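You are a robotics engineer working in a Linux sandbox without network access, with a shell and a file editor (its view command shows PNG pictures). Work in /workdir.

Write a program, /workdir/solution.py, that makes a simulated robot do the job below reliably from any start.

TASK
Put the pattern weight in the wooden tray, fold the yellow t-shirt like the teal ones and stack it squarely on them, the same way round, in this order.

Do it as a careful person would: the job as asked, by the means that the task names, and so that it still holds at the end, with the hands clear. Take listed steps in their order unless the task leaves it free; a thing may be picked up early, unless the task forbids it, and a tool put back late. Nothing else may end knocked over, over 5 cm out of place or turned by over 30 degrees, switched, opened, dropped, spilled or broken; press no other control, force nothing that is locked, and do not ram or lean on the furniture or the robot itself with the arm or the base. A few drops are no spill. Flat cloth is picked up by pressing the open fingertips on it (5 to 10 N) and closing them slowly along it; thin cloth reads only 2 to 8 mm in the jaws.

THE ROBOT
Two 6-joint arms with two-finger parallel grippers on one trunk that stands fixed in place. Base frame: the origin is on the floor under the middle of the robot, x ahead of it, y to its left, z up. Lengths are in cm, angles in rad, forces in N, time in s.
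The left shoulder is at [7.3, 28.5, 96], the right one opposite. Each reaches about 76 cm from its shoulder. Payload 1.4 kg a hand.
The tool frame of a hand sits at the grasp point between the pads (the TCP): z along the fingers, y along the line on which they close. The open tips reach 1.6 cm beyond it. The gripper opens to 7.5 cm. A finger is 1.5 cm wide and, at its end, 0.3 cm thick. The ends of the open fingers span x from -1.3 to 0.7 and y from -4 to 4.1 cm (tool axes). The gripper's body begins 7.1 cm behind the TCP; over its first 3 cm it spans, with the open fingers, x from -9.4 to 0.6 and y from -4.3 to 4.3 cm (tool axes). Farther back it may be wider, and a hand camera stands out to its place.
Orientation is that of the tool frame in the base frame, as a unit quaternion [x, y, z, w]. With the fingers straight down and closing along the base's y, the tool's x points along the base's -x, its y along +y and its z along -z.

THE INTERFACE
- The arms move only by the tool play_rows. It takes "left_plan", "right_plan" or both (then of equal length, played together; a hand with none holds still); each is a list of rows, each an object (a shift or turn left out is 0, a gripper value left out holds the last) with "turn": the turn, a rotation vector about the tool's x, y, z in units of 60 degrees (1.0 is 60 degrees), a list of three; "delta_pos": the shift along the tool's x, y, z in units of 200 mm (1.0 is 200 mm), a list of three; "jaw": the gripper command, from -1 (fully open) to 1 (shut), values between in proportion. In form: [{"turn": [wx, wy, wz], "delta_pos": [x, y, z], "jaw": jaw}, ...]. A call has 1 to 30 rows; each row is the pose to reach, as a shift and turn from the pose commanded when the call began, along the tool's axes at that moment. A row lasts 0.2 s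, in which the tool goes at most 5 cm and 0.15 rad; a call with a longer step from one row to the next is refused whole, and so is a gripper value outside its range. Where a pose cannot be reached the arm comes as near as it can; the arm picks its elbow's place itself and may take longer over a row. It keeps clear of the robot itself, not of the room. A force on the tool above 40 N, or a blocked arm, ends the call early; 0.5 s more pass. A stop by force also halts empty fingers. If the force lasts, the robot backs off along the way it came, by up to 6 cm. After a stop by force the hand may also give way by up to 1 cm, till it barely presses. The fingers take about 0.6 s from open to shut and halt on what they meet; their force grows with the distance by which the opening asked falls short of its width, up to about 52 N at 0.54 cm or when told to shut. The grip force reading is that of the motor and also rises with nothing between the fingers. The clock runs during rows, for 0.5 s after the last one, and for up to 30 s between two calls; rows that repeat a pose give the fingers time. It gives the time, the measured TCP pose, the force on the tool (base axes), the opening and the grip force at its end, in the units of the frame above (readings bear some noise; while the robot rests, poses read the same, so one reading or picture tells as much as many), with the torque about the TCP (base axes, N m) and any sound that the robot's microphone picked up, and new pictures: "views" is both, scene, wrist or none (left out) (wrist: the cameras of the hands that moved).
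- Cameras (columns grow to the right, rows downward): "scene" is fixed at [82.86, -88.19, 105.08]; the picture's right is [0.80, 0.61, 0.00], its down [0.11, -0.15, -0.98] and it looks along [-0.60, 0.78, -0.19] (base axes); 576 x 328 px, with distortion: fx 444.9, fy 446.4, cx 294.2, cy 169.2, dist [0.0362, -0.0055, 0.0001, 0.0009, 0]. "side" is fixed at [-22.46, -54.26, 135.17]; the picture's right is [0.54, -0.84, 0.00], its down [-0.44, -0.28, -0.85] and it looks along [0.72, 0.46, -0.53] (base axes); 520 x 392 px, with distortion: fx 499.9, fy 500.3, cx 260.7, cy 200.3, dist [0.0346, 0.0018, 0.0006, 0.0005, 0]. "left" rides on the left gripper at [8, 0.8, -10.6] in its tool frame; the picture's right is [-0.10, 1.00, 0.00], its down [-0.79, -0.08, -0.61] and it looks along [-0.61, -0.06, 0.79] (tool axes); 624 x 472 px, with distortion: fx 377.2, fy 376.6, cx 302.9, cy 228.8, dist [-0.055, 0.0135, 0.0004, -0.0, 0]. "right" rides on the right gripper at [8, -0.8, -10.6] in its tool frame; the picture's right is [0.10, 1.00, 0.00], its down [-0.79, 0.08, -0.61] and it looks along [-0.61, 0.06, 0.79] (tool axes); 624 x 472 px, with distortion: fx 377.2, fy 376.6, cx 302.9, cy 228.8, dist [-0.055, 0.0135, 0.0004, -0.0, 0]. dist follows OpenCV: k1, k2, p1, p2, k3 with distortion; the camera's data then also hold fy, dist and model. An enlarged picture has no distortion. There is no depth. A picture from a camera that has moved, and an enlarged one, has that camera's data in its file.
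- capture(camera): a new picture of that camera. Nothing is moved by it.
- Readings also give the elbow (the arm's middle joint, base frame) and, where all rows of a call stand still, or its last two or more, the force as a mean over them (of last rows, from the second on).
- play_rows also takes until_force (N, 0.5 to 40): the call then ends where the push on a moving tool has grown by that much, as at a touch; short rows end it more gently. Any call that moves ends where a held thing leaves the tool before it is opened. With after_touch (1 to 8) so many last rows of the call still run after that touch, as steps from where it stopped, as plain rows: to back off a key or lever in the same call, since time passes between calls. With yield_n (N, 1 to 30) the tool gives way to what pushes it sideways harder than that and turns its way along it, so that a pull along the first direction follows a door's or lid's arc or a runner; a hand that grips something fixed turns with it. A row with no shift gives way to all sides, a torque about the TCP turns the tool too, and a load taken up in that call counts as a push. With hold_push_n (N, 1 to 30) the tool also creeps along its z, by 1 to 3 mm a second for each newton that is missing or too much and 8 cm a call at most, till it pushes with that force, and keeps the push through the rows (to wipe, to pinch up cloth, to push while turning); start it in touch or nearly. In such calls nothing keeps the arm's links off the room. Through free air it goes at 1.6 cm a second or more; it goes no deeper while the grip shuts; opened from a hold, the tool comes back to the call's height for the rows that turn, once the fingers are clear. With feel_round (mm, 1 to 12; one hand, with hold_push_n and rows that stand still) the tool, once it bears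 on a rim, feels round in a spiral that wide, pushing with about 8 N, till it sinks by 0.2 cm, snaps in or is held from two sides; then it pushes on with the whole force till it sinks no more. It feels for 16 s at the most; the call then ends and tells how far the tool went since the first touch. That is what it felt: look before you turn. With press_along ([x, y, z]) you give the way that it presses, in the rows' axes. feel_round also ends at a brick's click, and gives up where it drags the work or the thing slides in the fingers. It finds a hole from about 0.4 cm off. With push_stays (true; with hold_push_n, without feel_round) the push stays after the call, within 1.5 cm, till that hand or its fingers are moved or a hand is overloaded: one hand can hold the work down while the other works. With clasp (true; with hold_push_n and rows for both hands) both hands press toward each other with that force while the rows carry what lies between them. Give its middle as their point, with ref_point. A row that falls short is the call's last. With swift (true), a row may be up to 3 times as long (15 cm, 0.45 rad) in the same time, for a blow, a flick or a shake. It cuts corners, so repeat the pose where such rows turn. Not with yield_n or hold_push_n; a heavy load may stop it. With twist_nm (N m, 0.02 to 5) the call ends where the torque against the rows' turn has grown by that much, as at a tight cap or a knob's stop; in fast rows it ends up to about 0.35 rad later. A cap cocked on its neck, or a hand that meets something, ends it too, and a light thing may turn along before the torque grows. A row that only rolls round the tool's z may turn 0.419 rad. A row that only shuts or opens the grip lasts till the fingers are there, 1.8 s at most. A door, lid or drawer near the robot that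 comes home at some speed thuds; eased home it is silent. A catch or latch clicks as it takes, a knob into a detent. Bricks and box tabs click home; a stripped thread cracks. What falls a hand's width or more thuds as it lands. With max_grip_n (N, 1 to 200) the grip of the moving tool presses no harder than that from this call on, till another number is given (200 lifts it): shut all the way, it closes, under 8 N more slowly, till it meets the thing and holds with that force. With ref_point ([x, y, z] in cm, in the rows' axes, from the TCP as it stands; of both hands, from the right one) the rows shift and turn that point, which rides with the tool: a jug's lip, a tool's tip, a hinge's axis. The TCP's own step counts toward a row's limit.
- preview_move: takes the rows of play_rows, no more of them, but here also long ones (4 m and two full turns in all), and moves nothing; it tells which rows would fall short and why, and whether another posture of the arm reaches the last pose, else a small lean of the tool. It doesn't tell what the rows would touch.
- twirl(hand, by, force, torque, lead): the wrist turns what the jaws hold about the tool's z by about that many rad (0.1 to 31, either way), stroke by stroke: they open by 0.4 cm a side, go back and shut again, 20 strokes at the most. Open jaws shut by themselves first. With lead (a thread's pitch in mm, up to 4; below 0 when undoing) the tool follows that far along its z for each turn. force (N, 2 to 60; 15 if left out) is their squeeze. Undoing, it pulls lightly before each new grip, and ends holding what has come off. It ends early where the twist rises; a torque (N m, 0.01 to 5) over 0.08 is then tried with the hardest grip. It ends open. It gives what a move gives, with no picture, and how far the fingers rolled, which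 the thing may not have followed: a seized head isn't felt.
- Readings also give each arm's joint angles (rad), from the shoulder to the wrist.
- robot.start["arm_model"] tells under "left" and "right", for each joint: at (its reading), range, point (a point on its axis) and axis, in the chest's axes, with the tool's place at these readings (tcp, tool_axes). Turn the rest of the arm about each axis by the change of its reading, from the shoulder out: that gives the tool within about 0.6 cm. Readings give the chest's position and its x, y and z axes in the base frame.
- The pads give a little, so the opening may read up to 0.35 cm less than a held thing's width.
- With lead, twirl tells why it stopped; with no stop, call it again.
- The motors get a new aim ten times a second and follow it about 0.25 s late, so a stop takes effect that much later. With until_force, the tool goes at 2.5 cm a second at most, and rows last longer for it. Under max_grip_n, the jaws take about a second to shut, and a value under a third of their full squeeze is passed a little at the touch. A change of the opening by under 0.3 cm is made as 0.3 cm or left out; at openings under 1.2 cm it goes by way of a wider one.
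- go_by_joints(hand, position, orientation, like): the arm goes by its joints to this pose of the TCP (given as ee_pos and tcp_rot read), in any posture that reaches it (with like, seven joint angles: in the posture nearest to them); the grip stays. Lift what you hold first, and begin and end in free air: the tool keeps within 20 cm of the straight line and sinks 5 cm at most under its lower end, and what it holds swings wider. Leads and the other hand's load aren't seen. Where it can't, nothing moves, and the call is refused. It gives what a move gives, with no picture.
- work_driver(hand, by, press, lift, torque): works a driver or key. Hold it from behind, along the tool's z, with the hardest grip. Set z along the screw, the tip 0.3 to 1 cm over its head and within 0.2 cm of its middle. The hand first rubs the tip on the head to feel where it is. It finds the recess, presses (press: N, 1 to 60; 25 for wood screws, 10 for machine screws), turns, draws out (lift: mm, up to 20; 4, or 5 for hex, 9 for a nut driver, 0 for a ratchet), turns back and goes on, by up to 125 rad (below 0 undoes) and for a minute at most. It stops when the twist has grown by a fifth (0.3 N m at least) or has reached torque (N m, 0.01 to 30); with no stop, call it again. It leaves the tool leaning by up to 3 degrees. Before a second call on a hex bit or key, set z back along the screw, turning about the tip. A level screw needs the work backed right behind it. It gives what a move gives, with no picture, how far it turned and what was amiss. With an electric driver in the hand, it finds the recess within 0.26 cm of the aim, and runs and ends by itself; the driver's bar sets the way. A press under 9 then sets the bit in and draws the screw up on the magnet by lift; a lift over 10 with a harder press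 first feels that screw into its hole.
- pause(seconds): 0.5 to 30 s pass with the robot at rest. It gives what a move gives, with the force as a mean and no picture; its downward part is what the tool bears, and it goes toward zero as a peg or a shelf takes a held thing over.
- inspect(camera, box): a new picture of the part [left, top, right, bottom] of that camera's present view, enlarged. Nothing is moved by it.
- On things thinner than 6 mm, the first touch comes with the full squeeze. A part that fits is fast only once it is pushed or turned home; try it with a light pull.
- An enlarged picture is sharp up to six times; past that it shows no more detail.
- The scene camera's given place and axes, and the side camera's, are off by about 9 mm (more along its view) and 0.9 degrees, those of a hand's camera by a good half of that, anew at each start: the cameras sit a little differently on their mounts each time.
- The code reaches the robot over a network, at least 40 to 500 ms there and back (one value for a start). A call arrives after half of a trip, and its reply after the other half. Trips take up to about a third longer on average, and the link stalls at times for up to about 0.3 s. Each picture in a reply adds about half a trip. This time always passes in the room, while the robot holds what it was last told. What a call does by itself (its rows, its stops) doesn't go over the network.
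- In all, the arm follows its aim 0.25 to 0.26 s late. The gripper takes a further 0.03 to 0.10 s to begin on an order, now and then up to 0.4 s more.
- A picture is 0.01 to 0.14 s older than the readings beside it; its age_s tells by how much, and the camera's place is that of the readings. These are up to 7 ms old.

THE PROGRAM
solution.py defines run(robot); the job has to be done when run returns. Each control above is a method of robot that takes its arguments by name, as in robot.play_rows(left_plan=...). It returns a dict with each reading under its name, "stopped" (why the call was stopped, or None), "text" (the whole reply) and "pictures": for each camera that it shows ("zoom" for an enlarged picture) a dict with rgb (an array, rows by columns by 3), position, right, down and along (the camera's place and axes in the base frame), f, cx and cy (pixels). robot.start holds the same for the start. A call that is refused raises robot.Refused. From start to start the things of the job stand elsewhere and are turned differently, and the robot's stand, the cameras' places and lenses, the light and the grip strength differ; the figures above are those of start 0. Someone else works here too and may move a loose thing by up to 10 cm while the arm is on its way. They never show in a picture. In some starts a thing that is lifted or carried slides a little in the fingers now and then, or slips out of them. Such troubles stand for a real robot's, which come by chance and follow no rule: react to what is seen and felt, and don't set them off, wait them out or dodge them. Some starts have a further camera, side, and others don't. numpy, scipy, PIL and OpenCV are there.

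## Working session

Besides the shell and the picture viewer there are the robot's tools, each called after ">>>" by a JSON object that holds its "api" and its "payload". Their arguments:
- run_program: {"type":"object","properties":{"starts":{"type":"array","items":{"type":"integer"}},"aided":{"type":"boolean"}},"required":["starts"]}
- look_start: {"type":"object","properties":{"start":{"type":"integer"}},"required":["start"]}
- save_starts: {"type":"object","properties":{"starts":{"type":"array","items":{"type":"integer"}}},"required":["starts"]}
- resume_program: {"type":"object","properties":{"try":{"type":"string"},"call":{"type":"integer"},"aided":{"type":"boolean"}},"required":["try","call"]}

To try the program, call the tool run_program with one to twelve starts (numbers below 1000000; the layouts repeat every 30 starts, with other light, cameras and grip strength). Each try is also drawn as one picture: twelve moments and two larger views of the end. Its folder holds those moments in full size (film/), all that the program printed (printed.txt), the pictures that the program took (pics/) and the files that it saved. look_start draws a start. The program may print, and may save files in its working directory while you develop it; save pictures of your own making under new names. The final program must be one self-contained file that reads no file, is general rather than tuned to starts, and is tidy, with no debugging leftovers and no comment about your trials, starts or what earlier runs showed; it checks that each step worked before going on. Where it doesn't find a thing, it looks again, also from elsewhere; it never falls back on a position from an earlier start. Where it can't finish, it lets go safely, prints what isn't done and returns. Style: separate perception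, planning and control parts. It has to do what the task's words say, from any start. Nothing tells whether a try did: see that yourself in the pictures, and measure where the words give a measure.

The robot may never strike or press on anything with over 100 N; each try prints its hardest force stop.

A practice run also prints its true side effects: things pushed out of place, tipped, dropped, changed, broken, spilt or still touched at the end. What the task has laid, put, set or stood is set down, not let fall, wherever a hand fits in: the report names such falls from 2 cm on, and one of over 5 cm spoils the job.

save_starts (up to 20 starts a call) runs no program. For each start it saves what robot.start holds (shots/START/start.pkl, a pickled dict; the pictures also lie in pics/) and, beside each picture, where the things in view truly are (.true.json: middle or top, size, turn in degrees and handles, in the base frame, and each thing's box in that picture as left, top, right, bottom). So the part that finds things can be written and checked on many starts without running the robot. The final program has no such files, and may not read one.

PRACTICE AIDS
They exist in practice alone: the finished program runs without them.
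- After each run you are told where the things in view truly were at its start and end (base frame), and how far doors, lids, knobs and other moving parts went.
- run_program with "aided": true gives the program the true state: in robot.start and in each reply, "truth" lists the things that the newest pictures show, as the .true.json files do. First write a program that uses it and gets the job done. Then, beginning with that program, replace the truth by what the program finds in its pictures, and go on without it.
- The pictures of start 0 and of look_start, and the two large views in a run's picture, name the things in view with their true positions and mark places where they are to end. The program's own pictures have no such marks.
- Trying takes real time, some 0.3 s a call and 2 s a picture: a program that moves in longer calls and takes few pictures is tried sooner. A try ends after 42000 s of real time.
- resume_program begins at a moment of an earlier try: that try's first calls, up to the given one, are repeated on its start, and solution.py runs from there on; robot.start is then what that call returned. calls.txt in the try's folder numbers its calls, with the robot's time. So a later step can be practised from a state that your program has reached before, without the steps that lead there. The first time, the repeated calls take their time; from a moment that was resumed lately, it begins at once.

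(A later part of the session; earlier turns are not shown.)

```bash
cd /workdir/dev; cat harness.py y7.py; cat dg.py
```

```text
# ---- development harness (not part of the final program) ----
import pickle, time, traceback, json, os
np.set_printoptions(precision=1, suppress=True, linewidth=200)
LAYOUT={(52.6, -12.9): 0, (48.0, -8.1): 1, (53.7, -11.4): 2, (51.2, -7.0): 3, (35.7, 31.7): 4, (57.3, -4.3): 5, (55.1, 7.0): 6, (35.6, -0.3): 7, (41.2, -18.2): 8, (35.4, -7.8): 9, (40.2, -7.5): 10, (46.4, -7.7): 11, (52.1, -7.2): 12, (56.8, -6.1): 13, (49.8, -4.9): 14, (41.9, -11.3): 15, (46.1, -3.0): 16, (47.7, -18.1): 17, (53.0, -20.6): 18, (45.9, -5.0): 19, (39.4, -9.4): 20, (48.7, 0.9): 21, (49.3, -9.4): 22, (35.7, 27.2): 23, (43.2, -4.5): 24, (53.9, -4.4): 25, (51.4, -0.3): 26, (59.3, 6.5): 27, (56.9, -11.8): 28, (60.3, -8.5): 29}
class DEV:
    f = None; t0 = time.time(); n = 0; truth = {}; nchart = 0; bench = None; tag = ''; cap = 1700
def log(*a):
    if DEV.f is None: DEV.f = open('log.txt', 'w')
    print(*a, file=DEV.f, flush=True)
def note_truth(r):
    for t in r.get('truth') or []:
        if 'centre' in t: DEV.truth[t['name'] + ('0' if 'teal' in t['name'] and t['centre'][2] < 76 else '')] = t
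def rgb_of(t):
    g = t[..., 2]; return np.clip(np.exp(np.stack([g - t[..., 1], g, g + t[..., 0]], -1)) * 190 - 8, 0, 255).astype(np.uint8)
def caller():
    st = [f.name for f in traceback.extract_stack()]
    skip = {'caller', 'call', 'send', 'play', 'run', 'take', '<module>', '_run_code', '_run_module_as_main', 'main', '_take', '<lambda>', 'devrun'}
    return '/'.join([s for s in st if s not in skip][-3:])
_take = Arms.take
def take(self, r):
    if r['time_s'] > DEV.cap: raise TimeoutError('cap')
    ts = self.reply['time_s']; _take(self, r); DEV.n += 1; note_truth(r); s = ''
    for h in HANDS:
        if h in getattr(DEV, 'moved', HANDS):
            p, R = self.reach.models[h].tool(self.aim[h], 0); p = p + TIP_Z * R[:, 2]
            s += f" |{h[0]} {self.tip(h) - (0, 0, 74)} e{self.tip(h) - p} F{np.round(r[h + '_ft_force']).astype(int)} w{r[h + '_gripper_width']:.2f}"
    if len(getattr(DEV, 'moved', HANDS)) == 2: s += ' g%.0f' % arm_gap(self.q)
    extra = [l for l in r['text'].split('\n') if any(w in l for w in ('out of reach', 'leant', 'sound', 'heard'))]
    log(f"{DEV.n} t{r['time_s']:.0f} +{r['time_s'] - ts:.1f} R{time.time() - DEV.t0:.0f} {caller()}{s}", r['stopped'] or '', *extra)
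Arms.take = take
_send = Arms.send
def send(self, rows, options):
    DEV.moved = list(rows[0][0]); _send(self, rows, options)
Arms.send = send
def slim(v):
    return dict(hand=v.hand, q=v.q, way=v.way, other_q=v.other_q, jpg=cv2.imencode('.png', v.rgb)[1], lens=v.lens, dist=v.dist, mount=v.mount, place=v.place, axes=v.axes, free=np.packbits(v.free) if v.free is not None else None)
def dump_chart(ch, tag):
    DEV.nchart += 1; name = f'ch{DEV.nchart:02d}_{tag}'
    cv2.imwrite(name + '.png', rgb_of(ch.tones))
    pickle.dump(dict(views=[slim(v) for v in ch.views], frame=(ch.frame.origin, ch.frame.angle), shape=ch.shape, scale=ch.scale, height=ch.height, truth=dict(DEV.truth), call=DEV.n, whites=DEV.bench.eyes.whites), open(name + '.pkl', 'wb'))
    log('CHART', name, 'call', DEV.n)
_settle = Bench.settle_in
def settle_in(self, views):
    DEV.bench = self
    pickle.dump([slim(v) for v in views], open('survey.pkl', 'wb'))
    r = _settle(self, views)
    if r: log("MISSING", r); return r
    cv2.imwrite('survey.png', rgb_of(self.cloth.chart.tones))
    log('misfit', self.eyes.misfit, 'friction', [np.degrees(f).round(2).tolist() for f in self.arms.friction.values()], 'options', len(self.viewpoints.options))
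    log('weight', self.weight, DEV.truth.get('pattern weight', {}).get('centre'), 'tray', self.tray, 'table', self.table)
Bench.settle_in = settle_in
def devrun(robot, body):
    note_truth(robot.start)
    y = DEV.truth.get('yellow t-shirt'); DEV.layout = y and LAYOUT.get(tuple(y['centre'][:2]))
    try: body(robot)
    except Exception:
        log(traceback.format_exc()); print(traceback.format_exc()[-200:])
    print('real %.0f' % (time.time() - DEV.t0))
def dry(robot): return type(robot).__name__ == 'Fake'
def shirt_truth():
    t = DEV.truth.get('yellow t-shirt'); return t and (t['lies_open'], round(t['top_z'] - 74, 1))
def restore(robot):
    import base64, zlib
    S = pickle.loads(zlib.decompress(base64.b64decode(STATE))); b = DEV.bench = Bench(robot); e = b.eyes = Eyes.__new__(Eyes); e.__dict__.update(S['eyes'])
    e.models = {h: ArmModel(h) for h in HANDS}
    for h, f in zip(HANDS, S['friction']): e.models[h].__dict__.update(S['models'][h]); b.arms.friction[h] = f
    b.reach = b.arms.reach = Reach(e.models); b.table = Frame(*S['table']); b.tray, b.pile = (Box(Frame(*S[k][:2]), S[k][2]) for k in ('tray', 'pile'))
    b.weight = b.tray.frame.origin; b.viewpoints = Viewpoints(e, b.has_room)
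    for h in HANDS:
        b.arms.restart(h); b.arms.anchor(h)
    return b
def snap(tag, centre=(46, -2), half=26, cam='scene'):
    robot = DEV.bench.arms.robot
    if dry(robot): return
    if not hasattr(DEV, 'cam'): DEV.cam = robot.capture(camera=cam)['pictures'][cam]; DEV.ns = 0
    c = DEV.cam; d = at_height(centre, 4) - c['position']; z = d @ c['along']; u, v = c['cx'] + c['f'] * (d @ c['right']) / z, c['cy'] + c['f'] * (d @ c['down']) / z; r = c['f'] * half / z
    H, W = c['rgb'].shape[:2]
    rep = robot.inspect(camera=cam, box=[int(max(u - r, 0)), int(max(v - 0.55 * r, 0)), int(min(u + r, W - 1)), int(min(v + 0.55 * r, H - 1))])
    DEV.ns += 1; cv2.imwrite(f'sn{DEV.ns:02d}_{tag}.png', rep['pictures']['zoom']['rgb'][..., ::-1])
def face_truth():
    t = DEV.truth.get('yellow t-shirt'); return t and 'own_corners' in t and round(cv2.contourArea(np.array(t['own_corners'], np.float32)[:, :2].copy(), True))
def teal():
    return ' '.join('%s(%.1f %.1f %.0f)' % (k[-1], *t['centre'][:2], t['yaw'] + 90) for k, t in sorted(DEV.truth.items()) if 'teal' in k)
def show(p): return {h[0]: (q.tip[:2], np.degrees(q.angles()).round().astype(int)) for h, q in p.items()}
_see = Bench.see_cloth
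def see_cloth(self, *a, **k):
    c = _see(self, *a, **k); dump_chart(c.chart, traceback.extract_stack()[-2].name[:5]); log('LOOK', shirt_truth(), face_truth(), 'area', round(c.area)); return c
Bench.see_cloth = see_cloth
_pinch = ClothHands.pinch
def pinch(self, poses, *a, **k):
    log('PINCH', show(poses)); json.dump([p.tip[:2].tolist() for p in poses.values()], open(f'mk{DEV.nchart:02d}_{DEV.n}.json', 'w')); return _pinch(self, poses, *a, **k)
ClothHands.pinch = pinch
_binit = Blocked.__init__
def binit(self, *a): log('BLOCKED', *a, caller()); _binit(self, *a)
Blocked.__init__ = binit
_plan = Pusher.plan
def plan(self, start, miss, *a):
    p = _plan(self, start, miss, *a); log('PLAN', start.origin, round(math.degrees(start.angle)), 'miss %.1f' % miss(state_of(start)), [(s.hand[0] + 'DRAW' * int(s.on_top), float(s.quarter), float(s.offset), float(s.distance)) for s in p[:1]], len(p)); return p
Pusher.plan = plan
_ready = SpreadStep.is_ready
def is_ready(self, lie, pat):
    r = _ready(self, lie, pat); log('LIE', r, lie.frame.origin, round(math.degrees(lie.frame.angle)), round(lie.score), round(lie.cover(), 2), 'cr %.3f nk %.3f' % (lie.creases(), lie.neckline()), [lie.extent(s, 21, 29) for s in (1, -1)]); return r
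SpreadStep.is_ready = is_ready
def profile(lie):
    L = lie.frame.local(lie.patch.outline); out = []
    for x in (2, 6, 12, 18, 22, 26, 30, 33, 35):
        m = np.abs(L[:, 0] - x) < 0.4; out.append('%d:%.1f/%.1f' % (x, -L[m, 1].min(), L[m, 1].max()) if m.any() else '')
    log('PROFILE', L[:, 0].min().round(1), L[:, 0].max().round(1), *out)
_roll = FoldStep.roll_collar
def roll_collar(self, strip): profile(strip); return _roll(self, strip)
FoldStep.roll_collar = roll_collar
_draw = StackStep.lay_on
def draw_on(self, packet): log('PACKET', DEV.n, packet.frame.origin, round(math.degrees(packet.frame.angle)), packet.size, 'PILE', self.bench.pile.frame.origin, round(math.degrees(self.bench.pile.frame.angle)), self.bench.pile.size, teal()); return _draw(self, packet)
StackStep.lay_on = draw_on
def yellow():
    t = DEV.truth.get('yellow t-shirt'); return t and 'Y(%.1f %.1f %.1f) %s' % (*t['centre'], t.get('size'))
_fp = PileMover.look
def look(self, *a):
    _fp(self, *a); p = self.bench.pile; log('PILE', p.frame.origin, round(math.degrees(p.frame.angle)), p.size, teal())
PileMover.look = look
_chart = Bench.chart
def chart(self, *a, **k): DEV.chart = _chart(self, *a, **k); return DEV.chart
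Bench.chart = chart
_fl = Packet.flaws
def flaws(self):
    r = _fl(self); b = self.box; nk = find_neckline(self.patch.chart.views, Frame(b.frame.world((b.size[0] / 2 - 0.3, 0)), b.frame.angle), self.patch.chart.height + 0.5, 0.5)
    log('FLAWS', b.size, '%.2f %.2f %.2f %.2f' % tuple(r), 'neck %.3f' % nk[0], b.frame.local(nk[1].origin)); return r
Packet.flaws = flaws
_mf = Packet.misfit
def misfit(self, pile):
    r = _mf(self, pile); log('STACK %.2f' % r, *np.percentile(pile.local(self.patch.outline), [2, 98], axis=0).T, round(math.degrees(wrap(self.box.frame.angle - pile.angle)))); return r
Packet.misfit = misfit
_fr = FoldStep.run
def fold_run(self, lie): log('MARK flat', DEV.n); return _fr(self, lie)
FoldStep.run = fold_run
_ti = FoldStep.turn_in
def turn_in(self, lie, side, st, arc): log('TURN', side, lie.extent(side, *st)); return _ti(self, lie, side, st, arc)
FoldStep.turn_in = turn_in
_sw = FoldStep.sweep
def sweep(self, strip, along, w): log('SWEEP', along, np.array(list(w.values()))); return _sw(self, strip, along, w)
FoldStep.sweep = sweep
_push = PileMover.push
def push(self, hand, rows):
    try: return _push(self, hand, rows)
    except Blocked:
        snap('stop', self.bench.pile.frame.origin, 20); cv2.imwrite(f'sn99_{DEV.n}.png', self.arms.robot.capture(camera=hand)['pictures'][hand]['rgb'][..., ::-1]); raise
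PileMover.push = push
_cf = Packet.collar_flaw
def cf(self): r = _cf(self); log('COLLAR %.2f' % r); return r
Packet.collar_flaw = cf
_run = run
_cs = choose_site
def choose_site(table, tray):
    s = _cs(table, tray); obs = tray, DEV.bench.pile; log('SITE', s.origin, round(math.degrees(s.angle)), 'table', table.origin, round(math.degrees(table.angle)), [(b.frame.origin, round(math.degrees(b.frame.angle)), b.size) for b in obs]); return s
def fakery(b, robot):
    if b.weight is None: log('NO WEIGHT'); b.weight = np.array(DEV.truth['pattern weight']['centre'][:2])
    WeightStep(b).move_on(); b.weight = b.tray.frame.origin
    robot.weight = False; ClothHands.stretch = lambda *a: None; ClothHands.holding = lambda s: HANDS
    b.site = choose_site(b.table, b.tray); b.keep_clear(True); F = Frame(b.site.world((38.5, 0)), b.site.angle + math.pi)
    S = SpreadStep(b); S.lay_again(Lie.fitted(b.see_cloth(b.cloth.middle, 18, 3), F.angle), None, 0); S.hands.gather(b.cloth.middle, 0, S.middle, S.middle); S.hands.put_down(S.middle)
    SpreadStep.run = lambda s: (robot.paint(F.world(PATTERN.outline)), Lie.fitted(b.see_cloth(b.site.world((19, 0)), 26, 5), F.angle))[1]
    _t, _r = FoldStep.tuck_in, FoldStep.roll_collar
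    FoldStep.tuck_in = lambda s, l: (robot.paint(F.world([(0, 13), (14, 9), (36, 8.5), (38.5, 4), (38.5, -4), (36, -8.5), (0, -9)])), _t(s, l))[1]
    FoldStep.roll_collar = lambda s, l: (_r(s, l), robot.paint(F.world([(-0.8, 8.7), (18.8, 8.7), (18.8, -8.7), (-0.8, -8.7)])))
    def fp(s, g, *a): b.pile = Box(g, PILE_SIZE + 2); s.loaded and robot.paint(b.pile.corners())
    PileMover.look = fp; _d = StackStep.lay_on
    StackStep.lay_on = lambda s, p: (_d(s, p), robot.paint(b.pile.corners()))
def body(robot):
    if dry(robot):
        WeightStep.run = lambda s: fakery(s.bench, robot); WeightStep.is_done = lambda s: True; Packet.collar_flaw = lambda s: 0
    _run(robot)
def run(robot): devrun(robot, body)
# compact story per start
import sys,glob,re
run=sys.argv[1]
for d in ([f'../runs/{run}_start{k}' for k in sys.argv[2:]] or sorted(glob.glob(f'../runs/{run}_start*'),key=lambda s:int(s.split('start')[1]))):
    s='';n=0;ch=0;p=0;turns=0
    for l in open(d+'/log.txt'):
        w=l.split(' ')[0];v=re.findall(r'-?\d+\.?\d*',l)
        if w=='CHART': ch=int(l[8:10])
        if w=='LIE': n+=1;continue
        if w=='PLAN': p+=1;continue
        if w in('MARK','BLOCKED','FLAWS','PACKET','END','Traceback'):
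            if n: s+=f' L{n}';n=0
            if p: s+=f' P{p}';p=0
        if w=='MARK': s+=f' F@{ch}';turns=0
        if w=='TURN':
            turns+=1
            if turns>2: s+=' T%s(%d,%s)'%(v[0],float(v[1]),v[2])
        if w=='SWEEP': s+=' s%d'%float(v[0])
        if w=='FLAWS': s+=' <%d: %sx%s q%s j%s n%s y%s>'%(ch,v[0],v[1],v[4],v[5],v[6][3:],v[8])
        if w=='STACK': s+=' S%s'%v[0]
        if w=='BLOCKED': s+=' !%s/%s@%d'%(re.search(r'left the tool|left a hand|out of reach|force|not caught|meet|room|pushed|$',l)[0].replace(' ','_'),prev,ch)
        if w=='Traceback': s+=' EXC'
        if w.isdigit():
            c=l.split(' ')[4].split('/')
        if w=='PINCH' or w=='PLAN': pass
        prev={'PINCH':locals().get('prev'),'LOOK':'spr','TURN':'turn','SWEEP':'sweep','PROFILE':'roll','PACKET':'draw','PILE':'push'}.get(w,locals().get('prev'))
    print(d.split('start')[1]+':',s)
```

```bash
cd /workdir/dev; python3 dg.py 045 | cut -c1-700; cat t46.py
```

```text
160:  L1 !left_a_hand/spr@5 L3 F@12 s4 s4 s11 <17: 16.6x18.6 q0.60 j0.82 n23 y1.8> L7 !not_caught/spr@35 !left_a_hand/spr@36 L1 EXC
161:  L2 F@6 s4 <9: 18.7x17.9 q0.53 j0.65 n51 y1.> P5 <11: 18.x19.2 q0.39 j0.56 n56 y2.5> S0.61 L3 P4 F@20 s4 <23: 18.7x17.6 q0.24 j0.39 n58 y-2.2> P5 <25: 19.1x17.7 q0.33 j0.58 n62 y0.5> S0.36 P4 <26: 19.x17.9 q0.30 j0.46 n52 y0.3> S0.19
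167:  P1 !out_of_reach/spr@3 L4 F@12 T1(3,13.1) s4 s4 s11 <18: 17.5x17.8 q0.48 j0.69 n38 y-2.3> P8 <20: 18.x18.7 q0.52 j0.70 n69 y1.> S0.87 P3 <21: 18.1x18.7 q0.45 j0.73 n65 y1.> S0.40
168:  L3 F@8 T-1(4,12.7) s4 <12: 18.7x16.8 q0.57 j0.61 n42 y1.2> P6 <14: 18.5x17.8 q0.49 j0.58 n73 y2.5> S0.38 P5 !force/push@15 L1 P1 !out_of_reach/spr@20 L4 !out_of_reach/spr@27 L1 EXC
173:  L2 P2 F@5 s4 <8: 18.6x17.3 q0.35 j0.94 n44 y-0.7> P6 <10: 18.x17. q0.41 j0.56 n43 y-1.> S0.46 P2 <11: 18.x17.5 q0.54 j0.89 n50 y-0.2> S0.39
182:  L3 F@8 s4 s4 s11 <13: 17.6x18.6 q0.28 j0.40 n46 y-1.3> P4 <15: 18.8x17.8 q0.32 j0.45 n49 y1.> S0.58 P4 <16: 18.9x17.5 q0.29 j0.42 n38 y1.> S0.26
183:  L2 F@6 T1(3,14.) s4 s4 <11: 17.3x19. q0.53 j0.46 n36 y0.> L2 F@18 s4 s4 <22: 17.7x17.1 q0.23 j0.40 n45 y-0.5> P4 <24: 18.1x17.5 q0.35 j0.64 n51 y0.3> S0.50 P10 <25: 18.1x17.4 q0.33 j0.67 n55 y-0.> S0.37
184:  L2 P2 F@6 s4 s4 s11 !force/roll@10 L2 F@22 s4 <25: 19.x18.2 q0.68 j1.22 n31 y-1.> !out_of_reach/spr@26 L1 !force/spr@33 L2 F@38 s4 <41: 18.8x18.5 q0.81 j1.18 n32 y2.2> P8 EXC
185:  L3 F@8 s4 <11: 19.4x17.2 q0.62 j0.52 n16 y0.5> P3 <13: 19.4x17.8 q0.22 j0.38 n12 y-1.5> S0.51 L1 P4 !not_caught/spr@21 L2 F@26 s4 <29: 18.7x16.7 q0.35 j0.97 n33 y-1.> P4 <31: 19.x17. q0.35 j0.47 n54 y-1.> S0.33 P4 <32: 19.x16.8 q0.32 j0.48 n44 y-1.3> S0.26
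187:  !left_the_tool/spr@0 !out_of_reach/spr@0
188:  L3 F@8 T1(4,14.7) <11: 17.8x17.6 q0.71 j0.89 n19 y1.7> P5 <13: 18.5x20. q0.65 j0.74 n002 y-2.3> S1.02 P3 !force/push@14 P2 !not_caught/spr@17 L2 F@22 s4 s4 <26: 16.7x18.9 q0.55 j0.70 n24 y1.3> L3 F@35 EXC
189: 
import re,glob,sys,numpy as np
R=[]
for run in sys.argv[1:]:
  for d in sorted(glob.glob(f'../runs/{run}_start*')):
    L=open(d+'/log.txt').read().split('\n');P=lambda l:{h:(np.array(p.split(),float),np.array(e.split(),float),np.array(F.split(),float),float(w)) for h,p,e,F,w in re.findall(r'\|([lr]) \[([^\]]*)\] e\[([^\]]*)\] F\[([^\]]*)\] w([\d.]+)',l)}
    for i,l in enumerate(L):
        if 'pinch/go/travel' in l and 'pinch/pinch/follow' in L[i+1] and 'pinch/pinch/follow' in L[i+2]:
            a,b=P(L[i+1]),P(L[i+2])
            for h in a: R.append((np.hypot(a[h][0][0]-6,a[h][0][1]-(30 if h=='l' else -30)),a[h][0][2],a[h][1][2],a[h][2][2],b[h][2][2],b[h][3]))
R=np.array(R);np.set_printoptions(precision=1,suppress=True)
for lo,hi in((0,24),(24,28),(28,32),(32,36),(36,42),(42,50),(50,58),(58,80)):
    m=(R[:,0]>=lo)&(R[:,0]<hi)
    if m.any(): print(lo,m.sum(),'z',np.percentile(R[m,1],[3,50,97]),'F',np.percentile(R[m,3],[3,50,90,100]),'Fclosed',np.percentile(R[m,4],[3,50,90,100]),'miss %.2f'%(R[m,5]<0.16).mean())
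for lo,hi in((-9,1),(1,3),(3,6),(6,9),(9,13),(13,18),(18,50)):
    m=(R[:,3]>=lo)&(R[:,3]<hi);print(lo,m.sum(),'miss %.2f'%(R[m,5]<0.16).mean())
```

```bash
cd /workdir/runs; grep -n -B8 -A22 "BLOCKED.*force" 045_start188/log.txt | cut -c1-210 | head -90
```

```text
350-280 t747 +3.1 R2590 chart/photograph/travel |r [ 39.6 -39.2  34.2] e[ 0.3  0.3 -0.2] F[-4  0 -4] w7.51 
351-281 t749 +2.0 R2592 chart/photograph/travel |r [ 46.9 -38.9  29.4] e[-0.1  0.3 -0.5] F[-4  0 -2] w7.51 
352-PILE [ 44.  -38.4] 57 [18.6 16.9] t(44.4 -39.2 56) 0(44.2 -39.3 53)
353-PLAN [ 44.  -38.4] 57 miss 42.5 [('r', 3.0, -1.3, 10.0)] 3
354-282 t753 +3.7 R2595 push/go/travel |r [ 34.4 -31.1  10. ] e[-0.4 -0.4 -0.1] F[4 0 0] w0.00 
355-283 t754 +1.8 R2596 push/glide/follow |r [ 33.9 -31.2  -0.3] e[-0.9 -0.4 -0.3] F[1 0 1] w0.00 
356-284 t756 +1.1 R2596 push/push/follow |r [ 34.6 -31.2  -0.6] e[-2.   0.8 -0.3] F[-15  10  20] w0.00 
357-285 t757 +1.4 R2597 push/push/follow |r [ 36.1 -31.6  -0.6] e[-3.7  1.9 -0.7] F[ 2  1 -2] w0.00 stopped in row 3 (right hand): the force on the tool passed its limit at 61 N (the readings are from after the
358:BLOCKED stopped in row 3 (right hand): the force on the tool passed its limit at 61 N (the readings are from after the stop); the commanded pose is now the measured one push/follow/binit
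359-286 t759 +2.3 R2600 slide/let_go/jaws |l [23.6 29.9 23.9] e[ 0.2 -0.   0.2] F[0 0 1] w7.51 |r [ 37.8 -32.4   1.5] e[ 1.8 -0.7  2. ] F[ 3 -3  4] w7.44 g42 
360-287 t761 +1.7 R2601 let_go/glide/follow |r [ 36.  -31.5  11.6] e[-0.1  0.1  0.2] F[ 0  0 -3] w7.47 
361-288 t763 +2.1 R2602 let_go/rest/travel |r [ 23.  -39.2  25.3] e[ 0.2 -0.2  0.5] F[ 0  0 -2] w7.47 
362-289 t764 +1.0 R2603 let_go/rest/anchor |r [ 23.  -38.9  25.8] e[0.1 0.  1. ] F[ 0 -1  3] w7.47 
363-290 t767 +3.1 R2605 chart/photograph/travel |r [ 42.2 -46.1  29.3] e[-0.  -0.2 -0.1] F[-4  0 -3] w7.47 
364-291 t772 +4.4 R2608 chart/photograph/travel |r [ 46.7 -40.6  29.8] e[ 0.3  0.2 -0.1] F[-5  4 -3] w7.47 
365-292 t774 +2.5 R2609 chart/photograph/travel |r [ 35.7 -41.7  30.9] e[ 0.1  0.1 -0.2] F[ 3 -2  2] w7.47 
366-293 t779 +4.6 R2612 chart/photograph/travel |r [ 45.3 -37.4  33.5] e[-0.3 -0.2 -0.3] F[-5 -2 -2] w7.47 
367-294 t781 +2.3 R2614 chart/photograph/travel |r [ 35.1 -34.6  30.9] e[-0.2 -0.3 -0.2] F[3 1 2] w7.47 
368-295 t783 +2.2 R2615 chart/photograph/travel |r [ 40.8 -26.2  38.6] e[-0.1 -0.4 -0. ] F[-1 -1 -2] w7.47 
369-PILE [ 45.1 -39.5] 55 [18.7 19.5] t(46.7 -41.1 54) 0(44.7 -39.7 52)
370-PLAN [ 45.1 -39.5] 55 miss 40.1 [('r', 3.0, -1.3, 10.0)] 2
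371-296 t786 +3.3 R2618 push/go/travel |r [ 35.5 -31.5   9.7] e[-0.5  0.1 -0.4] F[1 2 1] w0.00 
372-297 t788 +1.9 R2619 push/glide/follow |r [ 35.3 -31.6  -0.3] e[-0.8  0.  -0.4] F[0 1 2] w0.00 
373-298 t789 +1.1 R2619 push/push/follow |r [ 38.  -32.6  -0.3] e[0.1 0.2 0.1] F[-2  0  2] w0.00 
374-299 t791 +1.5 R2621 push/push/follow |r [ 41.3 -34.1   0. ] e[0.4 0.4 0.1] F[-3  0  2] w0.00 
375-300 t792 +1.3 R2623 push/push/follow |r [ 44.2 -35.7  -0. ] e[0.2 0.4 0. ] F[-2 -1  1] w0.00 
376-301 t794 +1.5 R2625 push/push/follow |r [ 48.1 -38.2   0.1] e[0.1 0.5 0.1] F[-4  0  1] w0.00 
377-302 t796 +1.9 R2626 push/glide/follow |r [ 46.3 -37.5  10. ] e[ 0.3 -0.1 -0.1] F[ 0  0 -2] w0.00 
378-303 t799 +3.3 R2629 chart/photograph/travel |r [ 55.  -47.7  30.9] e[0.1 0.2 0.2] F[-8  2 -4] w7.51 
379-304 t804 +4.9 R2632 chart/photograph/travel |r [ 46.5 -40.6  29.5] e[ 0.   0.2 -0.3] F[ 4 -2  3] w7.51 
380-PILE [ 53.3 -46.7] 38 [18.3 19.3] t(54.2 -48.9 38) 0(53.0 -47.2 37)
```

```bash
cd /workdir/runs; grep -n -B32 -A4 "BLOCKED.*caught" 045_start188/log.txt | cut -c1-230
```

```text
424-339 t891 +1.8 R2945 carry/glide/follow |l [26.1 -6.3  4.9] e[ 0.1 -0.3 -0.1] F[ 1 -1 -1] w0.55 |r [ 50.9 -23.    5.1] e[0.4 0.4 0.1] F[ 1  0 -1] w0.37 g9 
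425-340 t895 +3.4 R2994 carry/glide/follow |l [63.3  9.3 37.6] e[-0.4 -0.3 -0.6] F[-2  0 -1] w0.52 |r [ 73.6 -18.3  37.6] e[-0.3 -0.2 -0.6] F[1 1 1] w0.37 g21 
426-341 t896 +1.8 R3018 carry/glide/follow |l [63.3 10.4 37.2] e[ 0.1 -0.9 -1. ] F[-5  2 -4] w0.52 |r [ 74.  -18.9  37.9] e[-0.5  0.9 -0.3] F[-3  1  0] w0.37 g23 
427-342 t900 +4.1 R3077 carry/glide/follow |l [26.8 -3.6  1.1] e[ 1.1 -0.3  1.1] F[-1  4  5] w0.52 |r [ 36.  -32.3  -0. ] e[-0.5  0.5 -0. ] F[ 3  1 -1] w0.37 g12 
428-343 t902 +1.3 R3100 lay/release/jaws |l [26.2 -3.5  0.9] e[ 0.6 -0.2  0.9] F[-2  3  4] w4.00 |r [ 36.  -32.4  -0. ] e[-0.4  0.4 -0. ] F[ 3  1 -1] w3.96 g12 
429-344 t903 +1.3 R3117 shift/glide/follow |l [26.3 -3.6 10.2] e[ 0.7 -0.3  0.2] F[ 0  0 -2] w4.00 |r [ 37.4 -32.5  10.2] e[1.  0.3 0.2] F[ 0  0 -2] w3.96 g12 
430-345 t905 +1.8 R3122 photograph/rest/travel |r [ 23.  -38.9  25. ] e[ 0.2 -0.   0.2] F[0 0 2] w7.47 
431-346 t908 +2.9 R3124 chart/photograph/travel |l [40.6  2.3 43.7] e[ 0.2  0.  -0. ] F[-1 -1 -3] w7.51 
432-347 t913 +5.0 R3127 chart/photograph/travel |l [36.6 -6.4 34.7] e[ 0.1  0.1 -0.3] F[ 1 -2  2] w7.51 
433-348 t916 +3.0 R3129 photograph/rest/travel |l [23.8 29.9 23.9] e[0.3 0.  0.2] F[ 2 -1  2] w7.51 
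434-349 t919 +3.3 R3131 chart/photograph/travel |r [ 34.  -14.6  30.8] e[ 0.2 -0.3 -0.3] F[-4  0 -2] w7.47 
435-350 t924 +5.0 R3134 chart/photograph/travel |r [ 42.3 -19.8  45.8] e[ 0.4 -0.1 -0.1] F[-2 -2 -4] w7.47 
436-351 t926 +2.0 R3136 chart/photograph/travel |r [ 51.2 -23.1  40.5] e[-0.  -0.1 -0.7] F[-2  0 -3] w7.47 
437-CHART ch17_run call 351
438-LOOK (0.34, 5.2) -165 area 378
439-PINCH {'l': (array([23.7, -4.1]), array([-125,   18,    1])), 'r': (array([ 46.9, -20. ]), array([56,  0,  0]))}
440-352 t930 +3.4 R3138 pinch/go/travel |l [23.4 -3.8  9.9] e[-0.3  0.3 -0.1] F[-2  3  0] w4.00 |r [ 46.6 -19.8  10. ] e[-0.4  0.2 -0. ] F[2 0 2] w3.96 g7 
441-353 t931 +1.5 R3143 pinch/pinch/follow |l [23.6 -4.3  2.7] e[-0.1 -0.1  3.7] F[-1  0  1] w4.00 |r [ 46.7 -19.7   1.6] e[-0.2  0.3  2.6] F[0 1 2] w3.96 g8  left hand out of reach, approached as far as the arm can: row 4 (row 4:
442-354 t933 +1.6 R3159 pinch/pinch/follow |l [23.7 -4.4  2.7] e[ 0.  -0.3  3.7] F[ 0 -2  1] w0.18 |r [ 46.9 -19.6   1.5] e[-0.   0.4  2.5] F[0 2 1] w0.00 g8 
443-355 t934 +1.9 R3180 pinch/pinch/follow |l [23.8 -4.4  3.2] e[ 0.1 -0.3  3.2] F[ 1 -2 -2] w0.18 |r [ 48.  -19.3  12.7] e[1.  0.7 2.7] F[1 0 0] w4.48 g8 
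444-356 t937 +2.7 R3210 pinch/pinch/follow |l [23.8 -4.4  3.2] e[ 0.1 -0.3  3.2] F[-1 -1 -1] w0.18 |r [ 46.5 -19.7   1.5] e[-0.   0.2  2.6] F[-1 -1  2] w4.48 g7 
445-357 t939 +1.6 R3228 pinch/pinch/follow |l [23.8 -4.4  3.2] e[ 0.1 -0.3  3.2] F[-1 -1 -3] w0.18 |r [ 46.4 -19.7   1.4] e[-0.1  0.2  2.5] F[1 1 0] w0.00 g7 
446-358 t941 +1.9 R3251 pinch/pinch/follow |l [23.8 -4.4  3.2] e[ 0.1 -0.3  3.2] F[-1  0 -3] w0.18 |r [ 47.4 -19.3  12.6] e[1.  0.5 2.6] F[ 0  0 -1] w5.03 g9 
447-359 t943 +2.7 R3279 pinch/pinch/follow |l [23.8 -4.4  3.2] e[ 0.1 -0.3  3.2] F[ 0 -1 -3] w0.18 |r [ 46.1 -19.7   1.4] e[0.1 0.  2.6] F[0 0 0] w5.03 g7 
448-360 t945 +1.6 R3295 pinch/pinch/follow |l [23.8 -4.4  3.2] e[ 0.1 -0.3  3.2] F[ 0 -1 -3] w0.18 |r [ 46.1 -19.6   1.3] e[0.1 0.1 2.5] F[-1  1  0] w0.00 g7 
449-361 t947 +1.9 R3315 pinch/pinch/follow |l [23.8 -4.4  3.2] e[ 0.1 -0.3  3.2] F[ 0  0 -2] w0.18 |r [ 47.2 -19.2  12.6] e[1.2 0.5 2.6] F[ 1 -1 -1] w5.51 g9 
450-362 t950 +2.7 R3342 pinch/pinch/follow |l [23.8 -4.4  3.2] e[ 0.1 -0.3  3.2] F[ 0 -1 -2] w0.18 |r [ 45.6 -19.6   1.2] e[ 0.  -0.1  2.5] F[-1 -1  1] w5.51 g7 
451-363 t951 +1.5 R3358 pinch/pinch/follow |l [23.8 -4.4  3.2] e[ 0.1 -0.3  3.2] F[ 0  0 -1] w0.18 |r [ 45.4 -19.7   1. ] e[-0.1 -0.1  2.3] F[-2 -1  0] w0.00 g7 
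452-364 t953 +1.9 R3378 pinch/pinch/follow |l [23.8 -4.4  3.2] e[ 0.1 -0.3  3.2] F[ 0 -1 -3] w0.18 |r [ 46.6 -19.3  12.7] e[1.  0.2 2.7] F[ 0  0 -1] w6.03 g9 
453-365 t956 +2.8 R3408 pinch/pinch/follow |l [23.8 -4.4  3.2] e[ 0.1 -0.3  3.2] F[ 0 -1 -2] w0.18 |r [ 45.1 -19.5   1.1] e[ 0.  -0.1  2.5] F[ 1 -1  1] w6.03 g7 
454-366 t957 +1.5 R3424 pinch/pinch/follow |l [23.8 -4.4  3.2] e[ 0.1 -0.3  3.2] F[-1 -1 -2] w0.18 |r [ 44.9 -19.5   0.9] e[-0.1 -0.1  2.3] F[-1 -1  0] w0.00 g7 
455-367 t959 +1.9 R3445 pinch/pinch/follow |l [23.8 -4.4  3.2] e[ 0.1 -0.3  3.2] F[ 0 -2 -3] w0.18 |r [ 46.1 -19.1  12.6] e[1.1 0.3 2.6] F[ 1 -1  0] w6.51 g9 
456:BLOCKED a hand has not caught the cloth pinch/pinch/binit
457-368 t961 +1.5 R3461 put_down/let_go/jaws |l [23.7 -4.3  3.2] e[-0.  -0.1  3.2] F[-1  0 -3] w7.47 |r [ 45.7 -19.3  12.8] e[0.7 0.1 2.8] F[-2 -1 -1] w7.51 g9 
458-369 t962 +1.8 R3479 let_go/glide/follow |l [24.  -4.7 15.4] e[ 0.3 -0.5  3.4] F[-1  1 -2] w7.47 
459-370 t965 +2.3 R3480 let_go/rest/travel |l [23.9 29.9 27. ] e[ 0.4 -0.1  3.3] F[ 1 -2  1] w7.47 |r [ 22.9 -38.8  26.8] e[0.1 0.2 2.1] F[1 0 1] w7.51 g42 
460-371 t966 +0.9 R3480 let_go/rest/anchor |l [23.8 29.9 27. ] e[ 0.3 -0.   3.2] F[ 2 -1  2] w7.47 |r [ 21.9 -38.4  24.7] e[-0.9  0.6 -0. ] F[2 0 2] w7.51 g41 
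```

```bash
cd /workdir/runs; grep -n -B19 -A1 "BLOCKED.*caught" 045_start160/log.txt | cut -c1-200;  grep -n -B19 -A1 "BLOCKED.*caught" 045_start185/log.txt | cut -c1-200
```

```text
726-LOOK (0.84, 3.1) -602 area 936
727-LIE False [30.1 -0.8] 349 68 0.99 cr 0.112 nk 0.018 [array([27.5, 20.5]), array([21.2, 13.7])]
728-PINCH {'r': (array([ 57.1, -14.6]), array([-15,  11,   0])), 'l': (array([62.1,  4.4]), array([-16,  29,   0]))}
729-603 t1488 +3.7 R5269 pinch/go/travel |l [61.4  4.4  9.9] e[-0.7  0.  -0.1] F[-7  3 -1] w3.98 |r [ 57.  -14.5  10.1] e[-0.1  0.1  0.1] F[-1  1  0] w3.98 g7 
730-604 t1490 +2.7 R5274 pinch/pinch/follow |l [61.6  4.3 -1. ] e[-0.5 -0.1  0. ] F[-4  1  2] w3.98 |r [ 56.7 -14.4  -0.8] e[-0.3  0.2  0.2] F[1 0 1] w3.98 g7 
731-605 t1492 +1.5 R5283 pinch/pinch/follow |l [61.6  4.2 -0.9] e[-0.5 -0.2  0.1] F[ 1  0 -1] w0.00 |r [ 56.7 -14.5  -1.1] e[-0.3  0.2 -0.1] F[-3 -1  1] w0.28 g7 
732-606 t1494 +1.8 R5295 pinch/pinch/follow |l [62.2  4.   9.4] e[ 0.1 -0.4 -0.6] F[-1  1  0] w4.53 |r [ 57.5 -14.3   0.4] e[0.4 0.4 0.4] F[4 2 0] w0.28 g7 
733-607 t1496 +2.7 R5312 pinch/pinch/follow |l [61.4  4.1 -0.8] e[-0.3 -0.1  0.3] F[-2  2  1] w4.53 |r [ 57.5 -14.3   0.4] e[0.4 0.4 0.4] F[ 5  2 -2] w0.28 g7 
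734-608 t1498 +1.4 R5322 pinch/pinch/follow |l [61.4  4.1 -0.9] e[-0.3 -0.1  0.2] F[-4  3  1] w0.00 |r [ 57.5 -14.3   0.4] e[0.4 0.4 0.4] F[ 5  2 -1] w0.28 g7 
735-609 t1500 +1.8 R5336 pinch/pinch/follow |l [61.9  3.8  9.6] e[ 0.3 -0.4 -0.4] F[-1  1 -1] w4.97 |r [ 57.5 -14.3   0.4] e[0.4 0.4 0.4] F[4 1 0] w0.28 g6 
736-610 t1502 +2.6 R5355 pinch/pinch/follow |l [60.8  3.8 -1.1] e[-0.4 -0.2  0.1] F[-2  0  2] w4.97 |r [ 57.5 -14.3   0.4] e[0.4 0.4 0.4] F[3 1 0] w0.28 g6 
737-611 t1504 +1.9 R5369 pinch/pinch/follow |l [60.8  3.9 -1.2] e[-0.4 -0.1 -0. ] F[ 4 -1  1] w0.00 |r [ 57.5 -14.3   0.4] e[0.4 0.4 0.4] F[ 5  2 -1] w0.28 g7 
738-612 t1506 +1.8 R5380 pinch/pinch/follow |l [61.7  3.5 10.2] e[ 0.5 -0.4  0.2] F[0 1 1] w5.45 |r [ 57.5 -14.3   0.4] e[0.4 0.4 0.4] F[ 3  1 -1] w0.28 g6 
739-613 t1509 +2.6 R5400 pinch/pinch/follow |l [60.5  3.5 -1. ] e[-0.2 -0.2  0.3] F[2 0 1] w5.45 |r [ 57.5 -14.3   0.4] e[0.4 0.4 0.4] F[3 1 0] w0.28 g6 
740-614 t1510 +1.4 R5411 pinch/pinch/follow |l [60.5  3.5 -1.3] e[-0.2 -0.2 -0. ] F[0 2 2] w0.00 |r [ 57.5 -14.3   0.4] e[0.4 0.4 0.4] F[4 1 0] w0.28 g6 
741-615 t1512 +1.8 R5425 pinch/pinch/follow |l [60.9  3.2 10.1] e[ 0.1 -0.6  0.1] F[0 2 0] w6.00 |r [ 57.5 -14.3   0.4] e[0.4 0.4 0.4] F[ 3  1 -2] w0.28 g6 
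742-616 t1514 +2.6 R5443 pinch/pinch/follow |l [60.   3.4 -1. ] e[-0.3 -0.1  0.4] F[1 0 2] w6.00 |r [ 57.5 -14.3   0.4] e[0.4 0.4 0.4] F[3 1 0] w0.28 g6 
743-617 t1516 +1.4 R5451 pinch/pinch/follow |l [60.   3.4 -1.1] e[-0.3 -0.1  0.3] F[-4  1  1] w0.00 |r [ 57.5 -14.3   0.4] e[0.4 0.4 0.4] F[ 4  2 -1] w0.28 g6 
744-618 t1518 +1.8 R5465 pinch/pinch/follow |l [61.   2.9 10.8] e[ 0.7 -0.6  0.8] F[0 0 0] w6.51 |r [ 57.5 -14.3   0.4] e[0.4 0.4 0.4] F[ 4  2 -1] w0.28 g6 
745:BLOCKED a hand has not caught the cloth pinch/pinch/binit
746-619 t1519 +1.7 R5475 put_down/let_go/jaws |l [60.4  3.3 11.4] e[ 0.1 -0.2  1.4] F[ 5 -2  2] w7.50 |r [ 57.5 -14.2   0.4] e[0.4 0.4 0.4] F[ 2  0 -2] w7.45 g6 
481-CHART ch21_run call 389
482-LOOK (0.83, 2.8) -673 area 958
483-PINCH {'l': (array([68.2,  5.7]), array([-134,  -18,  -24])), 'r': (array([ 35.8, -17. ]), array([-45,   0,   0]))}
484-390 t967 +4.7 R3519 pinch/go/travel |l [68.1  5.9 10.1] e[-0.2  0.2  0.1] F[-8  4  0] w4.00 |r [ 35.2 -16.9   9.4] e[-0.6  0.1 -0.6] F[3 1 1] w4.00 g13 
485-391 t970 +2.7 R3533 pinch/pinch/follow |l [68.9  5.5  0.7] e[ 0.7 -0.2  1.7] F[-2  0  2] w4.00 |r [ 35.3 -16.7  -0.3] e[-0.5  0.3  0.7] F[-2 -2 10] w3.98 g13 
486-392 t972 +1.4 R3552 pinch/pinch/follow |l [68.7  5.6  0. ] e[ 0.5 -0.1  1. ] F[0 0 1] w0.00 |r [ 36.  -16.1  -0.3] e[0.3 0.9 0.7] F[0 0 6] w0.36 g13 
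487-393 t973 +1.8 R3576 pinch/pinch/follow |l [68.8  5.5 10.2] e[ 0.5 -0.2  0.2] F[ 2 -2  0] w4.48 |r [ 35.6 -16.2  -0.1] e[-0.1  0.8 -0.1] F[ 2  0 -2] w0.36 g12 
488-394 t976 +2.7 R3608 pinch/pinch/follow |l [68.6  4.9  0.9] e[ 0.8 -0.5  2. ] F[-8  5  4] w4.48 |r [ 35.6 -16.3  -0.1] e[-0.2  0.7 -0.1] F[ 1  0 -2] w0.36 g13 
489-395 t978 +1.6 R3627 pinch/pinch/follow |l [68.4  4.9  0. ] e[ 0.6 -0.5  1.1] F[0 1 1] w0.00 |r [ 35.6 -16.3  -0.1] e[-0.2  0.7 -0.1] F[ 0  0 -2] w0.36 g13 
490-396 t979 +1.8 R3649 pinch/pinch/follow |l [68.1  5.4  9.5] e[ 0.2  0.  -0.5] F[ 0  1 -1] w4.96 |r [ 35.6 -16.3  -0.1] e[-0.2  0.7 -0.1] F[ 0  0 -2] w0.36 g13 
491-397 t982 +2.8 R3683 pinch/pinch/follow |l [68.2  4.7  1. ] e[ 0.8 -0.5  2.2] F[-8  4  5] w4.96 |r [ 35.6 -16.3  -0.1] e[-0.2  0.7 -0.1] F[ 0  1 -2] w0.36 g13 
492-398 t984 +1.4 R3701 pinch/pinch/follow |l [68.2  4.7  0.4] e[ 0.8 -0.5  1.6] F[-3  1  1] w0.00 |r [ 35.6 -16.3  -0.1] e[-0.2  0.7 -0.1] F[ 0  0 -1] w0.36 g13 
493-399 t986 +1.9 R3723 pinch/pinch/follow |l [67.7  5.2  9.3] e[ 0.3  0.1 -0.7] F[ 0  0 -1] w5.50 |r [ 35.6 -16.3  -0.1] e[-0.2  0.7 -0.1] F[ 0  1 -1] w0.36 g13 
494-400 t988 +2.6 R3747 pinch/pinch/follow |l [68.1  4.4  1.1] e[ 1.1 -0.5  2.4] F[-9  4  5] w5.48 |r [ 35.6 -16.3  -0.1] e[-0.2  0.7 -0.1] F[ 1  0 -1] w0.36 g12 
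495-401 t990 +1.4 R3759 pinch/pinch/follow |l [67.8  4.5  0.1] e[ 0.8 -0.3  1.4] F[1 0 2] w0.00 |r [ 35.6 -16.3  -0.1] e[-0.2  0.7 -0.1] F[ 0  0 -2] w0.36 g12 
496-402 t991 +1.8 R3776 pinch/pinch/follow |l [67.2  4.7  9.5] e[ 0.2 -0.1 -0.5] F[ 0  2 -1] w6.04 |r [ 35.6 -16.3  -0.1] e[-0.2  0.7 -0.1] F[-1  0 -2] w0.36 g12 
497-403 t994 +2.6 R3796 pinch/pinch/follow |l [67.7  4.3  1.3] e[ 1.2 -0.3  2.7] F[-8  4  5] w6.02 |r [ 35.6 -16.3  -0.1] e[-0.2  0.7 -0.1] F[ 0 -1 -1] w0.36 g12 
498-404 t996 +1.9 R3812 pinch/pinch/follow |l [67.5  4.3  0. ] e[ 0.9 -0.3  1.4] F[-6  4  2] w0.00 |r [ 35.6 -16.3  -0.1] e[-0.2  0.7 -0.1] F[ 0  0 -1] w0.36 g12 
499-405 t998 +1.9 R3831 pinch/pinch/follow |l [67.1  4.2 10.6] e[ 0.6 -0.4  0.6] F[-1  0  0] w6.44 |r [ 35.6 -16.3  -0.1] e[-0.2  0.7 -0.1] F[ 0  0 -1] w0.36 g12 
500:BLOCKED a hand has not caught the cloth pinch/pinch/binit
501-406 t999 +1.6 R3844 put_down/let_go/jaws |l [66.8  4.4 10.3] e[ 0.2 -0.2  0.3] F[-3  1 -1] w7.44 |r [ 35.4 -16.4  -0.1] e[-0.4  0.6 -0.1] F[ 0  1 -1] w7.50 g12 
```

```bash
cd /workdir/runs; sed -n 441p 045_start188/log.txt; echo; grep -h "out of reach" 04[3-5]_start*/log.txt | grep -v BLOCKED | sed -E 's/.*(left|right) hand out of reach/\1/' | cut -c1-420 | head -30
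```

```text
353 t931 +1.5 R3143 pinch/pinch/follow |l [23.6 -4.3  2.7] e[-0.1 -0.1  3.7] F[-1  0  1] w4.00 |r [ 46.7 -19.7   1.6] e[-0.2  0.3  2.6] F[0 1 2] w3.96 g8  left hand out of reach, approached as far as the arm can: row 4 (row 4: the arm would meet the robot's body; short by 1.1 cm and 0.0 rad)

right, approached as far as the arm can: row 1 (row 1: the arm can't take that pose from this posture; short by 0.0 cm and 0.052 rad)
left, approached as far as the arm can: row 1 (row 1: the arm can't take that pose from this posture; short by 0.0 cm and 0.052 rad)
left, approached as far as the arm can: row 1 (row 1: the arm can't take that pose from this posture; short by 0.0 cm and 0.052 rad)
left, approached as far as the arm can: row 1 (row 1: the arm can't take that pose from this posture; short by 0.0 cm and 0.052 rad)
left, approached as far as the arm can: row 1 (row 1: the arm can't take that pose from this posture; short by 3.4 cm and 0.087 rad)
left, approached as far as the arm can: row 1 (row 1: the arm can't take that pose from this posture; short by 0.0 cm and 0.052 rad)
left, approached as far as the arm can: row 10 (row 10: the arm can't take that pose from this posture; short by 1.3 cm and 0.017 rad)
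left, approached as far as the arm can: row 1 (row 1: the arm is stretched; short by 0.0 cm and 0.052 rad)
right, approached as far as the arm can: row 1 (row 1: the arm can't take that pose from this posture; short by 0.0 cm and 0.052 rad)
right, approached as far as the arm can: row 1 (row 1: the arm can't take that pose from this posture; short by 0.0 cm and 0.07 rad)
right, approached as far as the arm can: row 1 (row 1: the arm can't take that pose from this posture; short by 0.0 cm and 0.052 rad)
right, approached as far as the arm can: row 1 (row 1: the arm is stretched; short by 2.6 cm and 0.017 rad)
right, approached as far as the arm can: row 1 (row 1: the arm can't take that pose from this posture; short by 0.0 cm and 0.052 rad)
right, approached as far as the arm can: row 1 (row 1: the arm can't take that pose from this posture; short by 0.0 cm and 0.052 rad)
left, approached as far as the arm can: row 1 (row 1: the arm would meet the robot's body; short by 0.3 cm and 0.0 rad)
left, approached as far as the arm can: row 2 (row 2: the arm would meet the robot's body; short by 1.3 cm and 0.017 rad)
left, approached as far as the arm can: row 1 (row 1: the arm can't take that pose from this posture; short by 0.0 cm and 0.052 rad)
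left, approached as far as the arm can: row 15 (row 15: the arm would meet the robot's body; short by 0.5 cm and 0.0 rad)
left, approached as far as the arm can: row 1 (row 1: the arm can't take that pose from this posture; short by 0.0 cm and 0.052 rad)
left, approached as far as the arm can: row 14 (row 14: the arm would meet the robot's body; short by 1.0 cm and 0.017 rad)
left, approached as far as the arm can: row 4 (row 4: the arm would meet the robot's body; short by 1.1 cm and 0.0 rad)
```

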